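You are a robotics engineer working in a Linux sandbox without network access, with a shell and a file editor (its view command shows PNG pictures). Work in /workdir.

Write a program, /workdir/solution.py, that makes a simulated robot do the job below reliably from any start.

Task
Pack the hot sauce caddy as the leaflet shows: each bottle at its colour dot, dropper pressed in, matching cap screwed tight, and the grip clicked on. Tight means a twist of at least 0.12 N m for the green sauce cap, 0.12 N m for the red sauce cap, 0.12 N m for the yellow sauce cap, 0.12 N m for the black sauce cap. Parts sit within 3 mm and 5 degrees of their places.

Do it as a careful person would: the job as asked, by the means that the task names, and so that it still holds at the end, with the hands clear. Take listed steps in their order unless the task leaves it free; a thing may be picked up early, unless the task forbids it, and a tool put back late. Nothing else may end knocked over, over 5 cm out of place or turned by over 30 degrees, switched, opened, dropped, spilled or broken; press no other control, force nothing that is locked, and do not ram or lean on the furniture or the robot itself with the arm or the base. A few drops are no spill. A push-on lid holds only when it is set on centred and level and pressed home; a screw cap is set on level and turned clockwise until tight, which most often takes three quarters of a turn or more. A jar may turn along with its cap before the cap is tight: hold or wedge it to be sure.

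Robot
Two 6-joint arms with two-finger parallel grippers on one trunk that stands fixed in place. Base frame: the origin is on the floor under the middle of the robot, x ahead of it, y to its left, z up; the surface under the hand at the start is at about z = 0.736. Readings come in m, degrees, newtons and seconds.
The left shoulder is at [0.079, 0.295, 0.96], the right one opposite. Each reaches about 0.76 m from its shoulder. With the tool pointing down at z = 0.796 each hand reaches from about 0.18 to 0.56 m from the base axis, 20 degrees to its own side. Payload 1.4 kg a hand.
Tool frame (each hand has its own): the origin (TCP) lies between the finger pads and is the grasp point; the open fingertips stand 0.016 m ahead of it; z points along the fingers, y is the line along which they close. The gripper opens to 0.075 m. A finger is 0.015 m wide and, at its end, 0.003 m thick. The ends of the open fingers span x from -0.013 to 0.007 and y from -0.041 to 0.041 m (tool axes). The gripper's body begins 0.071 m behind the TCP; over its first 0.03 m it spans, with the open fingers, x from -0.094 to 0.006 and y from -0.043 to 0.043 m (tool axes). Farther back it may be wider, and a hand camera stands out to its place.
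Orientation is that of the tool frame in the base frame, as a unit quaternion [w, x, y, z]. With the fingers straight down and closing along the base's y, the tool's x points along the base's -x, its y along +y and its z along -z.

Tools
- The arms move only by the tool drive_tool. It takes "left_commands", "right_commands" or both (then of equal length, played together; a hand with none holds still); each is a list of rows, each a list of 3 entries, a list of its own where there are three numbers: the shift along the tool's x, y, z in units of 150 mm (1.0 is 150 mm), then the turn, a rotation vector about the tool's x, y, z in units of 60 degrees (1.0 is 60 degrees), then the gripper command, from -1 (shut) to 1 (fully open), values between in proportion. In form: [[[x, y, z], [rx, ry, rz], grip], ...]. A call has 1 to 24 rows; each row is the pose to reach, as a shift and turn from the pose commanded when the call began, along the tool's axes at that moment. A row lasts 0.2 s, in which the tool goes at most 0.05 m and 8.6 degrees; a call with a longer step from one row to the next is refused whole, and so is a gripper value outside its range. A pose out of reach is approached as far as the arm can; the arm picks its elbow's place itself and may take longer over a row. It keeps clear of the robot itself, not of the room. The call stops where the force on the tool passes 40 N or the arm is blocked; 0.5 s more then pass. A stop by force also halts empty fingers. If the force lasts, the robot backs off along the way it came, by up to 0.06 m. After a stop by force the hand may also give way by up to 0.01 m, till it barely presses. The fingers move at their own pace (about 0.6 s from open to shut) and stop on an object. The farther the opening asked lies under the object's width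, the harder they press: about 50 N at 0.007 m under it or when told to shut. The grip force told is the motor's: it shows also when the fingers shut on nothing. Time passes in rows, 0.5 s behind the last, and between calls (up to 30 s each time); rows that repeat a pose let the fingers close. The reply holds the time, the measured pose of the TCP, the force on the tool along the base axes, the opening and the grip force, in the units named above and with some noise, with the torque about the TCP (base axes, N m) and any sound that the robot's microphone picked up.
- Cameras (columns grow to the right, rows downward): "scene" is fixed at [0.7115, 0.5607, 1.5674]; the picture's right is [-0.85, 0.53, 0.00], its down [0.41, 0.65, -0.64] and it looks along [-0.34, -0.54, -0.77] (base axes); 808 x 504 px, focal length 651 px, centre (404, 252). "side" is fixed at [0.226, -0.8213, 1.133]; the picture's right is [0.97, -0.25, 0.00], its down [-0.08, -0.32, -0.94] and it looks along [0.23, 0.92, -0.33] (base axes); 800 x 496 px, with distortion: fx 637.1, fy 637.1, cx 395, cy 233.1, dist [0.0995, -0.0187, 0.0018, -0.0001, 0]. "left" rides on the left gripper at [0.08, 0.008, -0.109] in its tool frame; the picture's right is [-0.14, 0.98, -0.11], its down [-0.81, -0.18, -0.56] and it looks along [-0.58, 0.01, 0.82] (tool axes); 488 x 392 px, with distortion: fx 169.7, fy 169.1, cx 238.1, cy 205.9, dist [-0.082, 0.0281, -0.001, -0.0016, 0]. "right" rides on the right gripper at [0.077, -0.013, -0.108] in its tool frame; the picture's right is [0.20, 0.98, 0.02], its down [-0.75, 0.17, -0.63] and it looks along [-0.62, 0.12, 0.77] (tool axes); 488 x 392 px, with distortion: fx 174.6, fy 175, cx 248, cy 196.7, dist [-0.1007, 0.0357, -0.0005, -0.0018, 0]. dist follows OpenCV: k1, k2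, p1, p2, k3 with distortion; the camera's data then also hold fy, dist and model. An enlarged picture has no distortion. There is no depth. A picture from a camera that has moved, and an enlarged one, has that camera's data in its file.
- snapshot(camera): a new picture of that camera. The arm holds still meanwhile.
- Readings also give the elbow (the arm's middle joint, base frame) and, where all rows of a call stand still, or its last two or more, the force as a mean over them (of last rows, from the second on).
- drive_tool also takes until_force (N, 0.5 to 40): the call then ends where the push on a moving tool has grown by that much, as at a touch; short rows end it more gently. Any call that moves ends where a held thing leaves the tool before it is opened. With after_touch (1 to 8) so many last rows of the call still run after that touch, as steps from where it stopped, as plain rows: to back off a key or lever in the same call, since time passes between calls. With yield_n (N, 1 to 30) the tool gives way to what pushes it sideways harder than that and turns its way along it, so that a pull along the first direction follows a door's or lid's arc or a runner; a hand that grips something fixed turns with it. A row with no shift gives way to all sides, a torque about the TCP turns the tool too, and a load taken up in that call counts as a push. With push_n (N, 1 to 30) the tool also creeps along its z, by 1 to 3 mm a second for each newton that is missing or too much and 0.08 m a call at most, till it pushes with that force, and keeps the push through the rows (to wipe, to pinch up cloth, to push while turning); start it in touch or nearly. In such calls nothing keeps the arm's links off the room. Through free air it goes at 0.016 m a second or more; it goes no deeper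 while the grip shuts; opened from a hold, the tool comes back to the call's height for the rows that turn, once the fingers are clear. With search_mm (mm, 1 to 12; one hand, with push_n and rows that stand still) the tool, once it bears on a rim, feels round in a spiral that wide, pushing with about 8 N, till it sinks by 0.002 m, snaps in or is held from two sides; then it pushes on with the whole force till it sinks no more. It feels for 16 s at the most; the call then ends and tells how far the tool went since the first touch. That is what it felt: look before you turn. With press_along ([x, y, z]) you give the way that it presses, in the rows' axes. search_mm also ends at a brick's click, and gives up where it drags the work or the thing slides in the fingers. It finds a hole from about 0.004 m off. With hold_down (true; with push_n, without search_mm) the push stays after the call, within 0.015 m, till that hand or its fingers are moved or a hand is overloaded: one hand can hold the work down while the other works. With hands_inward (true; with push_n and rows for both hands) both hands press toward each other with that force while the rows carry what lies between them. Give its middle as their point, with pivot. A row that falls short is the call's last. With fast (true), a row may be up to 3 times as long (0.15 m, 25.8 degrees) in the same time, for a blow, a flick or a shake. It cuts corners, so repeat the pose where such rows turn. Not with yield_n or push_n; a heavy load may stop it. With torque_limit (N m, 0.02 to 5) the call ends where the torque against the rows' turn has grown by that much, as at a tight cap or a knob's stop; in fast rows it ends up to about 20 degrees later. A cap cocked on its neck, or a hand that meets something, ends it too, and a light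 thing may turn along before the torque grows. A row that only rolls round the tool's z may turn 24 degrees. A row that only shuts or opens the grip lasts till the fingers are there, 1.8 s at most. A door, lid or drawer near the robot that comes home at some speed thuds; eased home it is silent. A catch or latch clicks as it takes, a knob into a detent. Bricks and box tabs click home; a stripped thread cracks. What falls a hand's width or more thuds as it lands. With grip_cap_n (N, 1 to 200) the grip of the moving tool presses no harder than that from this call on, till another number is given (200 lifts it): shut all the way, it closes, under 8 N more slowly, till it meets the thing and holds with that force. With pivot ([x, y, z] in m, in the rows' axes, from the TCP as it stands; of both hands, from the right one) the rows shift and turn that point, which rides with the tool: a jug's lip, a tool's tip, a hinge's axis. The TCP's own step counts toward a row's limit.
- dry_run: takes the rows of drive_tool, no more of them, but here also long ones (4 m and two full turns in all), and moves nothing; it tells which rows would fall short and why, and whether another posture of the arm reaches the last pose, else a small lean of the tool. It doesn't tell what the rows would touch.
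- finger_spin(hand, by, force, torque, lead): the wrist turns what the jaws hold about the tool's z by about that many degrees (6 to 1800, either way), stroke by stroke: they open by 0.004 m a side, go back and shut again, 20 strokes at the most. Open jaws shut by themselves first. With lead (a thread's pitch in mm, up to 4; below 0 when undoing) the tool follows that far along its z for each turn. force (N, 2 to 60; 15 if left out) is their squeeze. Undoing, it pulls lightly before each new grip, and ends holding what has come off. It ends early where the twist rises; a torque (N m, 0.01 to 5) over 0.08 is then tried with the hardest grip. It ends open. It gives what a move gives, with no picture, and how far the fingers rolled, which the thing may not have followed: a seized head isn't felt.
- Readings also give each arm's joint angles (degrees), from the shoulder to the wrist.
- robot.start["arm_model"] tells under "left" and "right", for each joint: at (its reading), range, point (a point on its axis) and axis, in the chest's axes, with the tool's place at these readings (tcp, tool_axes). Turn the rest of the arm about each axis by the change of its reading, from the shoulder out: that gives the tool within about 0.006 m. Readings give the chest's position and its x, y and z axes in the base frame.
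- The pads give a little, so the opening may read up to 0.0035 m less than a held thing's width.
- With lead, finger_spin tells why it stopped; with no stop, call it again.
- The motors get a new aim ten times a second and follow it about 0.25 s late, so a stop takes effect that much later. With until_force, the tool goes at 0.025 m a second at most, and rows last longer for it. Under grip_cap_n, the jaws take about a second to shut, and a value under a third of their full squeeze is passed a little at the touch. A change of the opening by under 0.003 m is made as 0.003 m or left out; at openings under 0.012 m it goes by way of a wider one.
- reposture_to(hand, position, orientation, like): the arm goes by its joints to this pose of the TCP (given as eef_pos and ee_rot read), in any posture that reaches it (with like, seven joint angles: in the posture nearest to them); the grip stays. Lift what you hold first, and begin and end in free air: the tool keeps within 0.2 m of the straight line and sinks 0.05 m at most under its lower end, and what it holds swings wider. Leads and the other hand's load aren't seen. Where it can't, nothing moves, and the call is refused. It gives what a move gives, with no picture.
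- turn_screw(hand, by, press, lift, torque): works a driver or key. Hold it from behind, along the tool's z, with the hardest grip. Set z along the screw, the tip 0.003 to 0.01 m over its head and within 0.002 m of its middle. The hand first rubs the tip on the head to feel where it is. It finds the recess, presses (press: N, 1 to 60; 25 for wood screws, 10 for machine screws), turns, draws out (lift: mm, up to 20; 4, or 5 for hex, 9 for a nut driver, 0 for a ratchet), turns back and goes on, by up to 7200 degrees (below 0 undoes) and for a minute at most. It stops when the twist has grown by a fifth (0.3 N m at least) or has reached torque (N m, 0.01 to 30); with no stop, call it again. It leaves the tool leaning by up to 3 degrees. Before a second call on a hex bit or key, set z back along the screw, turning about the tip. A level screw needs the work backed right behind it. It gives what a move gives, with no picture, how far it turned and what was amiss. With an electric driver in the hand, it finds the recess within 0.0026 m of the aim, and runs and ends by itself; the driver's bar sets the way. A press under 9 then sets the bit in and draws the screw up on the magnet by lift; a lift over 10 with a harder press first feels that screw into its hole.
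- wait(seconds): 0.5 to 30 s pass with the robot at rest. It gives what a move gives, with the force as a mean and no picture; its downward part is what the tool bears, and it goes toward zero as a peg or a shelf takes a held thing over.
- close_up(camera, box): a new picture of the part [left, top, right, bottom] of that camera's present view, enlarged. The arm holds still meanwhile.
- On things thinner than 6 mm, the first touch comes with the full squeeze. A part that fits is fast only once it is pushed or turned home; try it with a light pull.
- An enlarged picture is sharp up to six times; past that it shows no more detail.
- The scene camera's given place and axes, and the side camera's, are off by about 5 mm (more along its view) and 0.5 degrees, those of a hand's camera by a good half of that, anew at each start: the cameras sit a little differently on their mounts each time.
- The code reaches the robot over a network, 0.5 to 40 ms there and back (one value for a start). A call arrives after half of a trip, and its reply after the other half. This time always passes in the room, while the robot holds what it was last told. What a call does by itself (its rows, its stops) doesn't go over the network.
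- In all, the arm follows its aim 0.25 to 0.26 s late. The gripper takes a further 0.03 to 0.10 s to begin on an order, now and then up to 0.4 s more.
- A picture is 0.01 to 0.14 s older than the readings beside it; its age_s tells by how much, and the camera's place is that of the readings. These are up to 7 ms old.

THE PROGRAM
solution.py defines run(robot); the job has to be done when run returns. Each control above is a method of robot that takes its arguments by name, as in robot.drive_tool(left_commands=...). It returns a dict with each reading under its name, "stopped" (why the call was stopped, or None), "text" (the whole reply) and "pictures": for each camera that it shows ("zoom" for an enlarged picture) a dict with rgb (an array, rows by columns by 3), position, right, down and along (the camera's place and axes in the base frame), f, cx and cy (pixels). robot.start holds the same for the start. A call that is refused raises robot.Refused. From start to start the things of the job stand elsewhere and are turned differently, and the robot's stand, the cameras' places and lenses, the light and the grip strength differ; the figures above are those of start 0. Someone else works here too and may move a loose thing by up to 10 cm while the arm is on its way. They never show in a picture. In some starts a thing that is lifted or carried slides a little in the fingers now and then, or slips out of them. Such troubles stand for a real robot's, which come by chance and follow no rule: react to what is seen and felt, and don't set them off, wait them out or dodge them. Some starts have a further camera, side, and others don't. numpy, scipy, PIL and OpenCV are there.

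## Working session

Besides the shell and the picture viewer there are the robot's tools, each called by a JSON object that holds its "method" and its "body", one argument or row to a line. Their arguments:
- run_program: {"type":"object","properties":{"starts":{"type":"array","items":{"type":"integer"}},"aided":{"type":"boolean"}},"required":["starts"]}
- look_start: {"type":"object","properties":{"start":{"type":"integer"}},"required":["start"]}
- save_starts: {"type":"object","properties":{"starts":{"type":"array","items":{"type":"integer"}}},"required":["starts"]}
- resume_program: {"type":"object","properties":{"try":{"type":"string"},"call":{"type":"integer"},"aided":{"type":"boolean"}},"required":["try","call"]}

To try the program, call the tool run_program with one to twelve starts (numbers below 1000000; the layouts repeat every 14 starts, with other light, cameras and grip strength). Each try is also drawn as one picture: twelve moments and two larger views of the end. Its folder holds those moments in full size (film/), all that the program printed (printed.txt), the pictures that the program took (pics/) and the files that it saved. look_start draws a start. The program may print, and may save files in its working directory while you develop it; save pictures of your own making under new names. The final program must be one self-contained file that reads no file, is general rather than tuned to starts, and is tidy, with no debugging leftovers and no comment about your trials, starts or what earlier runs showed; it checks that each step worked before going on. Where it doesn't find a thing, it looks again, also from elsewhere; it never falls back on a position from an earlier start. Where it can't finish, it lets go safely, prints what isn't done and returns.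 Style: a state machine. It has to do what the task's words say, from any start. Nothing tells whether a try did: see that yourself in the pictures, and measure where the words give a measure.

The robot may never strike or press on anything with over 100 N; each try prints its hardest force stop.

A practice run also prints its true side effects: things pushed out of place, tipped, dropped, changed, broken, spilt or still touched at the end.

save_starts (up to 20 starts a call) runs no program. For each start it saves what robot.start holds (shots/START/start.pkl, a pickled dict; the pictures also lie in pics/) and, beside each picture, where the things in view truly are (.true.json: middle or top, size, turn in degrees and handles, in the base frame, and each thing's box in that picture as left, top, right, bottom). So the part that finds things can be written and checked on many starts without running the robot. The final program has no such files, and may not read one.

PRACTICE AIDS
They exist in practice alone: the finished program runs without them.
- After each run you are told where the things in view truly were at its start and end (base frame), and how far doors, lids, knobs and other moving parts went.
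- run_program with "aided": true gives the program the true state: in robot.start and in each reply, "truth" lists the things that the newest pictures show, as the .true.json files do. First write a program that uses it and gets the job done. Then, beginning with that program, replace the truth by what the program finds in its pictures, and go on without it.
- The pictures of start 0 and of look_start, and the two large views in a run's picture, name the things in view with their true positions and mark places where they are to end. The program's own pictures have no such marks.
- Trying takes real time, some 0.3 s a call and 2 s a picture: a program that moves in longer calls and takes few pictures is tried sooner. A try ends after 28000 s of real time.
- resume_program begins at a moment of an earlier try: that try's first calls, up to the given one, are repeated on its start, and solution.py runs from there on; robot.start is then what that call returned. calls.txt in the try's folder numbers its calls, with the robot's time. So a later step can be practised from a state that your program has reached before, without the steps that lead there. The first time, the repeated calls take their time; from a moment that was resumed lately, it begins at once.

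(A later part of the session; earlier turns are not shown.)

{"method": "run_program", "body": {
  "starts": [75,76,77,78,79],
  "aided": true
}}

```text
start 75: the program ran to its end; ended at 2799 s after 3093 calls; force stops 0; side effects: none; picture: runs/056_start75/film.png
truly, at the start (base frame, m): sauce caddy middle [0.528, 0.037, 0.775], turned -79.0 degrees; low divider middle [0.516, -0.196, 0.78], turned 98.0 degrees; tall divider middle [0.567, -0.187, 0.849], turned 105.0 degrees; green sauce bottle middle [0.658, 0.291, 0.829], turned -67.0 degrees; red sauce bottle middle [0.581, 0.171, 0.829], turned 149.0 degrees; yellow sauce bottle middle [0.67, 0.166, 0.829], turned -131.0 degrees; black sauce bottle middle [0.528, 0.265, 0.829], turned 100.0 degrees; caddy grip middle [0.45, -0.224, 0.769], turned -115.0 degrees; dropper insert middle [0.561, -0.096, 0.765], turned 110.0 degrees; green sauce cap middle [0.358, 0.242, 0.76], turned -93.0 degrees; dropper insert middle [0.49, -0.34, 0.755], turned -64.0 degrees; red sauce cap middle [0.444, 0.432, 0.762], turned 7.0 degrees; dropper insert middle [0.487, -0.277, 0.765], turned -160.0 degrees; yellow sauce cap middle [0.455, 0.217, 0.772], turned -51.0 degrees; dropper insert middle [0.356, -0.258, 0.765], turned -99.0 degrees; black sauce cap middle [0.398, 0.281, 0.772], turned -123.0 degrees
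truly, at the end (base frame, m): sauce caddy middle [0.39, 0.0, 0.775], turned 0.0 degrees; low divider middle [0.389, 0.0, 0.777], turned -90.0 degrees; tall divider middle [0.389, 0.0, 0.846], turned 180.0 degrees; green sauce bottle middle [0.357, -0.028, 0.826], turned -43.0 degrees; red sauce bottle middle [0.421, -0.029, 0.826], turned 151.0 degrees; yellow sauce bottle middle [0.358, 0.03, 0.826], turned 163.0 degrees; black sauce bottle middle [0.423, 0.03, 0.826], turned -4.0 degrees; caddy grip middle [0.389, 0.0, 0.939], turned 179.0 degrees; dropper insert middle [0.423, 0.03, 0.902], turned 131.0 degrees; green sauce cap middle [0.357, -0.028, 0.899], turned -125.0 degrees; dropper insert middle [0.357, -0.028, 0.902], turned -36.0 degrees; red sauce cap middle [0.421, -0.029, 0.899], turned 17.0 degrees; dropper insert middle [0.358, 0.03, 0.902], turned -136.0 degrees; yellow sauce cap middle [0.358, 0.03, 0.899], turned 14.0 degrees; dropper insert middle [0.421, -0.029, 0.902], turned -119.0 degrees; black sauce cap middle [0.423, 0.03, 0.899], turned 47.0 degrees
BOTTLES: the left arm was stopped: stopped in row 5 (left hand): the held thing left the tool; the commanded pose is now the measured one
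TIGHTEN: something holds the right hand back
GRIP: the left arm was stopped: stopped in row 5 (left hand): the arm was blocked (hand on something outside); the commanded pose is now the measured one
The caddy is packed.

start 76: the program ran to its end; ended at 1637 s after 2259 calls; force stops 0; side effects: none; picture: runs/056_start76/film.png
truly, at the start (base frame, m): sauce caddy middle [0.584, 0.091, 0.762], turned 101.0 degrees; low divider middle [0.541, -0.19, 0.767], turned 82.0 degrees; tall divider middle [0.628, -0.196, 0.829], turned 80.0 degrees; green sauce bottle middle [0.582, 0.273, 0.812], turned -27.0 degrees; red sauce bottle middle [0.433, 0.301, 0.812], turned 50.0 degrees; yellow sauce bottle middle [0.543, 0.209, 0.812], turned -117.0 degrees; black sauce bottle middle [0.539, 0.327, 0.812], turned -50.0 degrees; caddy grip middle [0.471, -0.155, 0.757], turned 97.0 degrees; dropper insert middle [0.561, -0.281, 0.754], turned -30.0 degrees; green sauce cap middle [0.346, 0.244, 0.761], turned -27.0 degrees; dropper insert middle [0.505, -0.305, 0.744], turned -103.0 degrees; red sauce cap middle [0.346, 0.406, 0.75], turned 47.0 degrees; dropper insert middle [0.409, -0.173, 0.754], turned -115.0 degrees; yellow sauce cap middle [0.37, 0.155, 0.761], turned -82.0 degrees; dropper insert middle [0.478, -0.236, 0.754], turned 75.0 degrees; black sauce cap middle [0.356, 0.206, 0.761], turned -115.0 degrees
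truly, at the end (base frame, m): sauce caddy middle [0.39, 0.02, 0.762], turned 0.0 degrees; low divider middle [0.39, 0.02, 0.764], turned 90.0 degrees; tall divider middle [0.389, 0.02, 0.826], turned 180.0 degrees; green sauce bottle middle [0.361, -0.006, 0.808], turned 99.0 degrees; red sauce bottle middle [0.408, -0.008, 0.811], turned -12.0 degrees; yellow sauce bottle middle [0.36, 0.046, 0.808], turned -171.0 degrees; black sauce bottle middle [0.419, 0.045, 0.808], turned -163.0 degrees; caddy grip middle [0.471, -0.155, 0.757], turned 97.0 degrees; dropper insert middle [0.39, -0.007, 0.876], turned 4.0 degrees; green sauce cap middle [0.346, 0.244, 0.761], turned -27.0 degrees; dropper insert middle [0.361, -0.006, 0.876], turned -104.0 degrees; red sauce cap middle [0.346, 0.406, 0.75], turned 47.0 degrees; dropper insert middle [0.419, 0.045, 0.876], turned -61.0 degrees; yellow sauce cap middle [0.37, 0.155, 0.761], turned -82.0 degrees; dropper insert middle [0.36, 0.046, 0.876], turned 86.0 degrees; black sauce cap middle [0.356, 0.206, 0.761], turned -115.0 degrees
DROPPERS: the right arm was stopped: out of reach
RECOVER: the right arm was stopped: out of reach
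DROPPERS: the right arm was stopped: out of reach
RECOVER: the right arm was stopped: out of reach
DROPPERS: the dropper isn't in sight
DROPPERS: the dropper isn't where it was
DROPPERS: the dropper isn't in sight
DROPPERS: the dropper isn't in sight
DROPPERS: the dropper isn't in sight
DROPPERS: the dropper has been tried too often
Not done: grip, green cap, red cap, yellow cap, black cap, dropper

start 77: the program ran to its end; ended at 2910 s after 3147 calls; force stops 0; side effects: none; picture: runs/056_start77/film.png
truly, at the start (base frame, m): sauce caddy middle [0.487, -0.014, 0.777], turned 140.0 degrees; low divider middle [0.504, -0.229, 0.783], turned 94.0 degrees; tall divider middle [0.575, -0.224, 0.849], turned 94.0 degrees; green sauce bottle middle [0.446, 0.288, 0.829], turned 132.0 degrees; red sauce bottle middle [0.469, 0.149, 0.829], turned 14.0 degrees; yellow sauce bottle middle [0.684, 0.357, 0.769], turned -83.0 degrees; black sauce bottle middle [0.587, 0.204, 0.829], turned 88.0 degrees; caddy grip middle [0.428, -0.177, 0.772], turned 42.0 degrees; dropper insert middle [0.367, -0.163, 0.771], turned -134.0 degrees; green sauce cap middle [0.383, 0.126, 0.774], turned -92.0 degrees; dropper insert middle [0.445, -0.331, 0.768], turned -32.0 degrees; red sauce cap middle [0.402, 0.415, 0.765], turned 40.0 degrees; dropper insert middle [0.543, -0.325, 0.768], turned 31.0 degrees; yellow sauce cap middle [0.353, 0.196, 0.774], turned 7.0 degrees; dropper insert middle [0.362, -0.239, 0.768], turned -174.0 degrees; black sauce cap middle [0.328, 0.233, 0.774], turned -90.0 degrees
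truly, at the end (base frame, m): sauce caddy middle [0.389, -0.002, 0.777], turned -180.0 degrees; low divider middle [0.389, -0.002, 0.78], turned 90.0 degrees; tall divider middle [0.389, -0.002, 0.846], turned -180.0 degrees; green sauce bottle middle [0.42, 0.026, 0.826], turned 37.0 degrees; red sauce bottle middle [0.359, 0.025, 0.826], turned -27.0 degrees; yellow sauce bottle middle [0.42, -0.031, 0.826], turned -37.0 degrees; black sauce bottle middle [0.357, -0.03, 0.826], turned 125.0 degrees; caddy grip middle [0.389, -0.002, 0.935], turned 0.0 degrees; dropper insert middle [0.42, -0.031, 0.899], turned 140.0 degrees; green sauce cap middle [0.42, 0.026, 0.897], turned -156.0 degrees; dropper insert middle [0.359, 0.025, 0.899], turned -17.0 degrees; red sauce cap middle [0.359, 0.025, 0.897], turned -176.0 degrees; yellow sauce cap middle [0.42, -0.031, 0.897], turned -164.0 degrees; dropper insert middle [0.42, 0.026, 0.899], turned 147.0 degrees; black sauce cap middle [0.357, -0.03, 0.897], turned 76.0 degrees; divider board middle [0.474, -0.231, 0.763], turned -86.0 degrees
The caddy is packed.

start 78: the program ran to its end; ended at 2691 s after 3419 calls; force stops 0; side effects: none; picture: runs/056_start78/film.png
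truly, at the start (base frame, m): sauce caddy middle [0.518, -0.097, 0.768], turned 137.0 degrees; low divider middle [0.478, -0.325, 0.773], turned 84.0 degrees; tall divider middle [0.547, -0.332, 0.838], turned 84.0 degrees; green sauce bottle middle [0.462, 0.16, 0.82], turned 176.0 degrees; red sauce bottle middle [0.603, 0.084, 0.82], turned 89.0 degrees; yellow sauce bottle middle [0.466, 0.083, 0.82], turned 121.0 degrees; black sauce bottle middle [0.587, 0.14, 0.82], turned 122.0 degrees; caddy grip middle [0.418, -0.359, 0.762], turned -78.0 degrees; dropper insert middle [0.349, -0.448, 0.749], turned 12.0 degrees; green sauce cap middle [0.37, 0.091, 0.766], turned -169.0 degrees; dropper insert middle [0.303, -0.269, 0.749], turned 74.0 degrees; red sauce cap middle [0.384, 0.259, 0.766], turned 160.0 degrees; dropper insert middle [0.289, -0.327, 0.749], turned 105.0 degrees; yellow sauce cap middle [0.39, 0.141, 0.766], turned -147.0 degrees; dropper insert middle [0.384, -0.274, 0.759], turned 134.0 degrees; black sauce cap middle [0.338, 0.168, 0.766], turned -64.0 degrees
truly, at the end (base frame, m): sauce caddy middle [0.383, -0.036, 0.768], turned 180.0 degrees; low divider middle [0.383, -0.036, 0.77], turned -90.0 degrees; tall divider middle [0.383, -0.036, 0.835], turned 180.0 degrees; green sauce bottle middle [0.413, -0.008, 0.816], turned 92.0 degrees; red sauce bottle middle [0.353, -0.01, 0.816], turned 37.0 degrees; yellow sauce bottle middle [0.412, -0.064, 0.816], turned -151.0 degrees; black sauce bottle middle [0.353, -0.063, 0.816], turned 174.0 degrees; caddy grip middle [0.383, -0.036, 0.923], turned 0.0 degrees; dropper insert middle [0.353, -0.01, 0.888], turned 57.0 degrees; green sauce cap middle [0.413, -0.008, 0.885],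 turned -32.0 degrees; dropper insert middle [0.413, -0.008, 0.888], turned 118.0 degrees; red sauce cap middle [0.353, -0.01, 0.885], turned 4.0 degrees; dropper insert middle [0.412, -0.064, 0.888], turned 77.0 degrees; yellow sauce cap middle [0.412, -0.064, 0.885], turned -56.0 degrees; dropper insert middle [0.353, -0.063, 0.888], turned 141.0 degrees; black sauce cap middle [0.353, -0.063, 0.885], turned -13.0 degrees
DROPPERS: the dropper isn't where it was
GRIP: the right arm was stopped: stopped in row 5 (right hand): the arm was blocked; the commanded pose is now the measured one
The caddy is packed.

start 79: the program ran to its end; ended at 2626 s after 2853 calls; force stops 0; side effects: none; picture: runs/056_start79/film.png
truly, at the start (base frame, m): sauce caddy middle [0.535, 0.013, 0.768], turned -17.0 degrees; low divider middle [0.503, -0.206, 0.773], turned 73.0 degrees; tall divider middle [0.574, -0.228, 0.842], turned 73.0 degrees; green sauce bottle middle [0.505, 0.201, 0.822], turned -142.0 degrees; red sauce bottle middle [0.583, 0.171, 0.822], turned -83.0 degrees; yellow sauce bottle middle [0.478, 0.303, 0.822], turned 110.0 degrees; black sauce bottle middle [0.582, 0.288, 0.822], turned 107.0 degrees; caddy grip middle [0.409, -0.189, 0.762], turned 47.0 degrees; dropper insert middle [0.4, -0.129, 0.758], turned -67.0 degrees; green sauce cap middle [0.407, 0.236, 0.765], turned -98.0 degrees; dropper insert middle [0.618, -0.203, 0.758], turned -54.0 degrees; red sauce cap middle [0.402, 0.411, 0.754], turned 162.0 degrees; dropper insert middle [0.451, -0.288, 0.758], turned 136.0 degrees; yellow sauce cap middle [0.372, 0.192, 0.765], turned 94.0 degrees; dropper insert middle [0.365, -0.258, 0.758], turned 92.0 degrees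; black sauce cap middle [0.393, 0.308, 0.765], turned -153.0 degrees
truly, at the end (base frame, m): sauce caddy middle [0.391, 0.053, 0.768], turned 0.0 degrees; low divider middle [0.391, 0.053, 0.77], turned 90.0 degrees; tall divider middle [0.39, 0.053, 0.839], turned 0.0 degrees; green sauce bottle middle [0.359, 0.025, 0.819], turned 125.0 degrees; red sauce bottle middle [0.422, 0.025, 0.819], turned -124.0 degrees; yellow sauce bottle middle [0.358, 0.082, 0.819], turned 37.0 degrees; black sauce bottle middle [0.424, 0.083, 0.819], turned 2.0 degrees; caddy grip middle [0.39, 0.053, 0.932], turned 0.0 degrees; dropper insert middle [0.358, 0.082, 0.895], turned 0.0 degrees; green sauce cap middle [0.359, 0.025, 0.892], turned -131.0 degrees; dropper insert middle [0.424, 0.083, 0.895], turned 10.0 degrees; red sauce cap middle [0.422, 0.025, 0.892], turned 53.0 degrees; dropper insert middle [0.359, 0.025, 0.895], turned -81.0 degrees; yellow sauce cap middle [0.358, 0.082, 0.892], turned 173.0 degrees; dropper insert middle [0.422, 0.025, 0.895], turned 173.0 degrees; black sauce cap middle [0.424, 0.083, 0.892], turned -49.0 degrees
The caddy is packed.
```

```bash
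cd /workdir; for s in 75 76 77 78 79; do echo == $s; grep -h -B1 "in seat\|FORGET" runs/056_start$s/log.txt | awk '/FORGET/{t=$3;next} /in seat/{print t, $0, "<<", p; next} {p=$0; sub(/.* x2 /,"",p); gsub(/#[0-9]+ /,"",p); gsub(/ d[0-9.]+/,"",p)}' | sed 's/in seat //; s/ t\[[^]]*\]//' | cut -c1-170; done
```

```text
== 75
absent [275] low divider False False [ 0.0 -0.0 -0.0] y0.0 << 0 le !0.05/0.6 ri !0.14/0.5 sc !0.03/0.6
present [414] low divider True True [-0.0  0.1  0.1] y0.0 << 0 ri 0.89/0.6 sc 0.92/0.6
absent [474] tall divider False False [0.0 0.0 0.0] y0.0 << 0 le !0.18/0.7 ri !0.26/0.7 sc !0.18/0.8
present [627] tall divider True True [-0.4 -0.3  0.9] y0.1 << 3 le 0.70/0.6 ri 0.87/0.6 sc 0.93/0.8
present [741] black bottle True True [ 0.7 -0.2 -0.4] << 1 le 0.88/0.6 sc 0.86/0.2
absent [988] yellow bottle False False [-0.0  0.0  0.0] << 0 le !0.02/0.6 ri !0.05/0.3
present [1122] yellow bottle True True [-0.2  0.8  1.6] << 4 le 0.90/0.6
present [1258] dropper True True [0.4 0.1 0.1] << 0 le 0.85/0.4 ri 0.96/0.8 sc 0.95/0.9
absent [1425] dropper False False [0.0 0.0 0.0] << 0 sc !0.40/0.9
present [1536] dropper True True [0.4 0.4 0.3] << 1 le 0.95/0.9 sc 0.90/0.9
present [1640] black cap True True [ 0.1  0.6 -1.4] << 2 le 0.92/1.0 ri 0.75/0.3 sc 0.96/0.8
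absent [2424] green cap False False [ 0.0  0.0 -0.0] << 0 ri !0.15/1.0 sc !0.15/1.0
present [2534] green cap True True [-0.4 -0.0 -1.4] << 1 le 0.94/0.8 ri 0.95/1.0 sc 0.99/1.0
absent [2775] grip False False [0.0 0.0 0.0] y0.0 << 0 le !0.00/1.0 ri !0.54/1.0 sc !0.09/1.0
present [2891] grip True True [ 0.1  0.1 -0.8] y-0.2 << 2 le 0.95/1.0 ri 0.93/1.0 sc 0.97/1.0
== 76
absent [233] low divider False False [ 0.0  0.0 -0.0] y0.0 << 0 le !0.03/0.5 ri !0.09/0.5 sc !0.03/0.7 si !0.23/0.5
present [409] low divider True True [-0.4 -0.3 -0.1] y-0.1 << 2 le 0.93/0.6 ri 0.81/0.6 sc 0.90/0.7 si 0.87/0.5
absent [482] tall divider False False [ 0.0  0.0 -0.0] y0.0 << 0 le !0.14/0.5 sc !0.13/0.7 si !0.35/0.6
present [654] tall divider True True [ 0.4  0.1 -0.2] y-0.0 << 0 le 0.82/0.6 ri 0.88/0.6 sc 0.88/0.7 si 0.81/0.6
present [781] red bottle True True [ 0.5  0.1 -0.4] << 0 ri 0.89/0.5 sc 0.90/0.6
absent [963] green bottle False False [0.0 0.0 0.0] << 0 ri !0.09/0.6 sc !0.01/0.6 si !0.22/0.3
present [1122] green bottle True True [ 0.7 -0.1 -0.3] << 1 le 0.89/0.2 sc 0.92/0.6 si 0.91/0.3
present [1291] dropper True True [-0.2 -0.3  0.4] << 0 le 0.84/0.9 ri 0.82/0.4 sc 0.97/0.9 si 0.96/0.8
absent [1512] dropper False False [-0.0  0.0  0.0] << 0 ri !0.37/0.8 sc !0.45/0.9
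present [1668] dropper True True [-0.4  0.2  0.3] << 1 ri 0.96/0.9 sc 0.94/0.9
present [1810] dropper False False [ 0.0  0.0 -0.0] << 0 ri !0.14/0.9 sc !0.17/0.9
present [1890] dropper False False [0.0 0.0 0.0] << 0 ri !0.28/0.8 sc !0.17/0.9
== 77
absent [267] low divider False False [-0.0 -0.0  0.0] y0.0 << 0 le !0.06/0.5 ri !0.24/0.6 sc !0.12/0.6
present [417] low divider True True [-0.4  0.1  0.0] y-0.0 << 2 le 0.87/0.5 ri 0.92/0.6 sc 0.94/0.6
absent [507] tall divider False False [-0.0  0.0  0.0] y0.0 << 0 le !0.32/0.6 ri !0.22/0.6 sc !0.26/0.8
present [640] tall divider True True [-0.4 -0.0 -0.2] y-0.0 << 0 le 0.91/0.7 ri 0.96/0.7 sc 0.97/0.8
present [752] green bottle True True [0.3 0.8 0.7] << 1 le 0.91/0.5
absent [904] yellow bottle False False [-0.0  0.0  0.0] << 0 ri !0.25/0.6 sc !0.19/0.7
present [1113] yellow bottle True True [-0.0  1.1 -0.3] << 1 ri 0.90/0.5 sc 0.89/0.7
present [1205] dropper True True [ 0.3 -1.0  0.8] << 1 le 0.97/0.9 sc 0.89/0.8
absent [1365] dropper False False [ 0.0 -0.0 -0.0] << 0 le !0.32/0.8 ri !0.29/0.9 sc !0.53/1.0
present [1475] dropper True True [0.5 0.5 0.1] << 1 ri 0.96/0.9 sc 0.93/1.0
present [1604] black cap True True [-0.7  0.3  0.7] << 4 le 0.93/0.6 ri 0.92/1.0 sc 0.99/1.0
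absent [2592] red cap False False [-0.0  0.0  0.0] << 0 le !0.14/1.0 ri !0.17/1.0 sc !0.13/0.8
present [2692] red cap True True [ 0.1 -0.1  0.7] << 1 le 0.97/1.0 sc 0.97/0.8
absent [2967] grip False False [-0.0  0.0  0.0] y0.0 << 0 sc !0.40/1.0
present [3085] grip True True [-0.0 -0.2 -0.0] y-0.1 << 2 le 0.95/1.0 ri 0.99/1.0 sc 0.97/1.0
== 78
absent [237] low divider False False [-0.0  0.0  0.0] y0.0 << 0 le !0.08/0.5 ri !0.11/0.6 sc !0.00/0.6 si !0.05/0.5
present [403] low divider True True [ 0.0  0.4 -0.1] y0.0 << 1 le 0.79/0.3 ri 0.92/0.6 sc 0.94/0.6 si 0.90/0.5
absent [480] tall divider False False [0.0 0.0 0.0] y0.0 << 0 le !0.22/0.6 ri !0.12/0.5 sc !0.18/0.7 si !0.22/0.6
present [645] tall divider True True [-0.3  0.0 -0.3] y-0.1 << 1 le 0.86/0.6 ri 0.86/0.7 sc 0.92/0.7 si 0.90/0.6
present [769] green bottle True True [ 0.5 -0.5 -0.4] << 1 le 0.92/0.6 sc 0.90/0.3
absent [966] red bottle False False [-0.0 -0.0  0.0] << 0 
present [1132] red bottle True True [ 0.3 -0.1  0.2] << 1 le 0.88/0.6 ri 0.84/0.2
present [1288] dropper True True [-0.0 -0.3  0.4] << 1 ri 0.91/0.9 sc 0.98/1.0 si 0.98/0.8
absent [1471] dropper False False [0.0 0.0 0.0] << 0 le !0.29/0.7 ri !0.38/0.9 sc !0.39/0.9 si !0.27/0.8
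present [1727] dropper True True [ 0.5 -0.3  0.4] << 1 le 0.88/0.8 ri 0.97/0.9 sc 0.94/0.9 si 0.93/0.8
present [1877] black cap True True [ 0.3 -0.4 -1.3] << 4 le 0.91/0.9 ri 0.95/1.0 sc 0.99/1.0 si 0.96/1.0
absent [2626] yellow cap False False [0.0 0.0 0.0] << 0 le !0.52/0.3 ri !0.25/1.0 sc !0.19/1.0 si !0.12/1.0
present [2748] yellow cap True True [-0.0 -0.0 -1.3] << 2 le 0.81/0.3 ri 0.98/1.0 sc 0.99/1.0 si 0.99/1.0
absent [3149] grip False False [-0.0 -0.0  0.0] y0.0 << 0 le !0.35/1.0 ri !0.23/0.6 sc !0.10/1.0 si !0.07/1.0
present [3287] grip True True [ 0.1 -0.1  0.2] y-0.1 << 1 le 0.91/1.0 ri 0.97/1.0 sc 0.99/1.0 si 0.94/0.9
== 79
absent [178] low divider False False [0.0 0.0 0.0] y0.0 << 0 le !0.17/0.5 ri !0.04/0.4 sc !0.14/0.6
present [316] low divider True True [ 0.5 -0.3 -0.0] y0.0 << 0 le 0.92/0.6 ri 0.93/0.6 sc 0.93/0.6
absent [377] tall divider False False [-0.0 -0.0  0.0] y0.0 << 0 le !0.30/0.6 ri !0.25/0.6 sc !0.19/0.6
present [519] tall divider True True [-0.7 -0.2 -0.0] y-0.2 << 1 le 0.89/0.7 ri 0.92/0.6 sc 0.92/0.6
present [626] yellow bottle True True [ 0.2 -0.1 -0.0] << 1 le 0.90/0.5 sc 0.90/0.6
absent [796] red bottle False False [ 0.0  0.0 -0.0] << 0 ri !0.06/0.6 sc !0.18/0.2
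present [927] red bottle True True [-0.1 -0.7 -0.3] << 1 ri 0.92/0.6 sc 0.87/0.2
present [1038] dropper True True [ 0.3  0.2 -0.0] << 1 ri 0.95/0.9 sc 0.96/0.9
absent [1210] dropper False False [ 0.0 -0.0  0.0] << 0 le !0.46/0.8 sc !0.37/0.9
present [1327] dropper True True [-0.1  0.2  0.5] << 1 le 0.97/0.9 sc 0.98/0.9
present [1445] yellow cap True True [-0.1 -0.4 -1.2] << 1 le 0.99/1.0 ri 0.95/0.7 sc 0.97/0.9
absent [2248] green cap False False [0.0 0.0 0.0] << 0 le !0.36/1.0 ri !0.18/1.0 sc !0.01/0.5
present [2347] green cap True True [-0.1  1.4 -1.3] << 2 le 0.93/0.8 ri 0.92/1.0 sc 0.93/0.6
absent [2618] grip False False [ 0.0  0.0 -0.0] y0.0 << 0 le !0.31/1.0 ri !0.36/1.0 sc !0.22/1.0
present [2730] grip True True [ 1.3  2.5 -0.1] y-0.2 << 7 le 0.94/1.0 ri 0.98/1.0 sc 0.98/1.0
```

```bash
cd /workdir && n=$(grep -n "TROUBLE DROPPERS the right arm" runs/056_start76/log.txt | head -1 | cut -d: -f1); sed -n "$((n-24)),$((n+8))p" runs/056_start76/log.txt | cut -c1-210; for s in 75 78; do echo == $s; grep -B17 -A1 "TROUBLE GRIP the" runs/056_start$s/log.txt | cut -c1-190; done
```

```text
[1648]   fit grip x2 2 #929 ri 0.99/0.9 d0.5 #930 sc 0.99/1.0 d0.3
[1652]   fit green cap x2 0 #931 le 0.97/1.0 d0.3 #932 ri 0.94/0.9 d0.1 #933 sc 0.96/0.9 d0.1 #934 si 0.99/1.0 d0.1
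[1656]   fit red cap x2 4 #935 le 0.98/0.8 d0.2 #936 ri 0.98/1.0 d0.2 #937 sc 0.99/1.0 d0.1 #938 si 0.99/1.0 d0.1
[1660]   fit yellow cap x2 0 #939 le 0.99/1.0 d0.1 #940 ri 0.99/1.0 d0.1 #941 sc 1.00/1.0 d0.1 #942 si 0.98/0.9 d0.1
[1664]   fit black cap x2 0 #943 le 0.98/1.0 d0.1 #944 ri 0.95/1.0 d0.1 #945 sc 0.99/1.0 d0.1 #946 si 0.95/0.9 d0.1
[1666]   fit red bottle x2 2 #947 ri 0.92/0.6 d0.7 #948 sc 0.87/0.6 d0.6
[1668]   fit dropper x2 1 #949 ri 0.96/0.9 d0.6 #950 sc 0.94/0.9 d0.6
[1668] in seat dropper True True [-0.4  0.2  0.3] t[0.1 0.6]
[1668] STATE CADDY t 1075 cpu 182 mb 533
[1668] route left cost 0.25 [30.0 30.0] 1 [0 1]
[1669] route right cost 0.49 [30.0  3.5] 1 [0 1]
[1672]   fit red bottle x2 2 #951 ri 0.93/0.6 d0.9 #952 sc 0.88/0.6 d0.3
[1674]   fit dropper x2 1 #953 ri 0.96/0.9 d0.1 #954 sc 0.92/0.9 d0.2
[1681]   settle [1.2 1.1 1.4 0.8 1.0 0.7 0.2]
[1683] press 3 [-0.4  0.2  0.3] t[-0.0  0.7] [0.9 0.7 2.8] []
[1684] press 6 [-0.4  0.2  0.3] t[-0.0  0.7] [-0.4  0.1  4.2] []
[1685] press 9 [-0.4  0.2  0.3] t[-0.0  0.7] [-0.0  0.5  6.9] []
[1686] press 12 [-0.4  0.2  0.3] t[-0.0  0.7] [ 0.1  0.1 10.2] []
[1687] press 15 [-0.4  0.2  0.3] t[-0.0  0.7] [-0.2 -0.2 13.1] []
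[1688] press 18 [-0.4  0.2  0.3] t[-0.0  0.7] [-0.4 -0.3 15.9] []
[1689] press 21 [-0.4  0.2  0.3] t[-0.0  0.7] [ 1.3  0.7 16.1] []
[1690] press 24 [-0.4  0.2  0.3] t[-0.0  0.7] [-0.5 -0.4 -1.2] []
[1691] press 27 [-0.4  0.2  0.3] t[-0.0  0.7] [-0.3  0.1  1.4] []
[1692] TEXT right hand out of reach, approached as far as the arm can: row 3 (row 3: the arm would meet the robot's body; short by 0.005 m and 1.0 degrees)
[1692] TROUBLE DROPPERS the right arm was stopped: out of reach
[1692] STATE RECOVER t 1110 cpu 183 mb 533
[1694] regain left  [ 0.1  0.0  0.0 -0.0  0.0  0.0]
[1698] route left cost 0.09 [30.0 30.0] 1 [0 1]
[1700] regain right  [-0.0  0.0 -0.0 -0.0 -0.1 -0.0]
[1701] TEXT right hand out of reach, approached as far as the arm can: row 1 (row 1: the arm would meet the robot's body; short by 0.018 m and 5.0 degrees)
[1701] TROUBLE RECOVER the right arm was stopped: out of reach
[1701] STATE RECOVER t 1120 cpu 183 mb 533
[1703] regain left  [ 0.1  0.0 -0.0  0.0  0.0 -0.0]
== 75
[2892] route left cost 0.71 [30.0 18.4] 1 [0 1]
[2896]   fit tall divider x2 1 #1245 le 0.86/0.2 d0.4 #1246 ri 0.86/0.3 d0.9 #1247 sc 0.86/0.3 d0.3
[2899]   fit grip x2 10 #1248 le 0.97/1.0 d1.4 #1249 ri 0.93/1.0 d0.7 #1250 sc 0.98/1.0 d0.3
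[2903]   settle [0.9 0.7 0.8 0.6]
[2905] press 3 [ 0.1  0.3 -0.3] t[-0.1 -0.2] y-0.2 [ 0.8 -0.2  2.2] []
[2906] press 6 [ 0.1  0.3 -0.3] t[-0.1 -0.2] y-0.2 [ 0.5 -0.2  5.3] []
[2907] press 9 [ 0.1  0.3 -0.3] t[-0.1 -0.2] y-0.2 [ 0.5 -0.1  8.2] []
[2908] press 12 [ 0.1  0.3 -0.3] t[-0.1 -0.2] y-0.2 [ 0.2 -0.5 12.0] []
[2909] press 15 [ 0.1  0.3 -0.3] t[-0.1 -0.2] y-0.2 [ 0.6 -0.4 14.7] []
[2910] press 18 [ 0.1  0.3 -0.3] t[-0.1 -0.2] y-0.2 [ 0.5 -0.6 17.9] []
[2911] press 21 [ 0.1  0.3 -0.3] t[-0.1 -0.2] y-0.2 [-0.1 -0.0 20.3] []
[2912] press 24 [ 0.1  0.3 -0.3] t[-0.1 -0.2] y-0.2 [ 0.3 -0.4 22.7] []
[2913] press 27 [ 0.1  0.3 -0.3] t[-0.1 -0.2] y-0.2 [ 0.7 -0.3 26.2] []
[2914] press 30 [ 0.1  0.3 -0.3] t[-0.1 -0.2] y-0.2 [-0.1  0.2 28.9] []
[2915] STOPPED stopped in row 5 (left hand): the arm was blocked (hand on something outside); the commanded pose is now the measured one
[2915] TEXT stops so far: 1
[2915] TEXT stopped in row 5 (left hand): the arm was blocked (hand on something outside); the commanded pose is now the measured one
[2915] TROUBLE GRIP the left arm was stopped: stopped in row 5 (left hand): the arm was blocked (hand on something outside); the commanded pose is now the measured one
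[2915] STATE RECOVER t 2656 cpu 355 mb 803
== 78
[3288] route right cost 0.62 [30.0 18.0] 1 [0 1]
[3293]   fit tall divider x2 2 #1554 ri 0.89/0.2 d1.4 #1555 sc 0.87/0.3 d0.2
[3297]   fit grip x2 8 #1556 le 0.95/1.0 d0.8 #1557 ri 0.97/1.0 d1.2 #1558 sc 0.99/1.0 d0.3 #1559 si 0.92/1.0 d0.3
[3306]   settle [1.5 1.1 1.8 1.3 1.7 1.2 1.5 1.1 0.2]
[3308] press 3 [ 0.3 -0.2  0.6] t[ 0.0 -0.1] y-0.3 [0.1 0.1 1.9] []
[3309] press 6 [ 0.3 -0.2  0.6] t[ 0.0 -0.1] y-0.3 [0.3 0.2 4.8] []
[3310] press 9 [ 0.3 -0.2  0.6] t[ 0.0 -0.1] y-0.3 [0.1 0.5 8.0] []
[3311] press 12 [ 0.3 -0.2  0.6] t[ 0.0 -0.1] y-0.3 [ 0.4  0.8 11.3] []
[3312] press 15 [ 0.3 -0.2  0.6] t[ 0.0 -0.1] y-0.3 [ 0.4  0.3 13.4] []
[3313] press 18 [ 0.3 -0.2  0.6] t[ 0.0 -0.1] y-0.3 [-0.0  0.2 16.3] []
[3314] press 21 [ 0.3 -0.2  0.6] t[ 0.0 -0.1] y-0.3 [-0.1  0.5 18.9] []
[3315] press 24 [ 0.3 -0.2  0.6] t[ 0.0 -0.1] y-0.3 [ 0.8  0.9 21.7] []
[3316] press 27 [ 0.3 -0.2  0.6] t[ 0.0 -0.1] y-0.3 [ 0.0  0.7 24.9] []
[3317] press 30 [ 0.3 -0.2  0.6] t[ 0.0 -0.1] y-0.3 [-0.3 -1.0 27.3] []
[3318] STOPPED stopped in row 5 (right hand): the arm was blocked; the commanded pose is now the measured one
[3318] TEXT stops so far: 1
[3318] TEXT stopped in row 5 (right hand): the arm was blocked; the commanded pose is now the measured one
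[3318] TROUBLE GRIP the right arm was stopped: stopped in row 5 (right hand): the arm was blocked; the commanded pose is now the measured one
[3318] STATE RECOVER t 2610 cpu 278 mb 541
```

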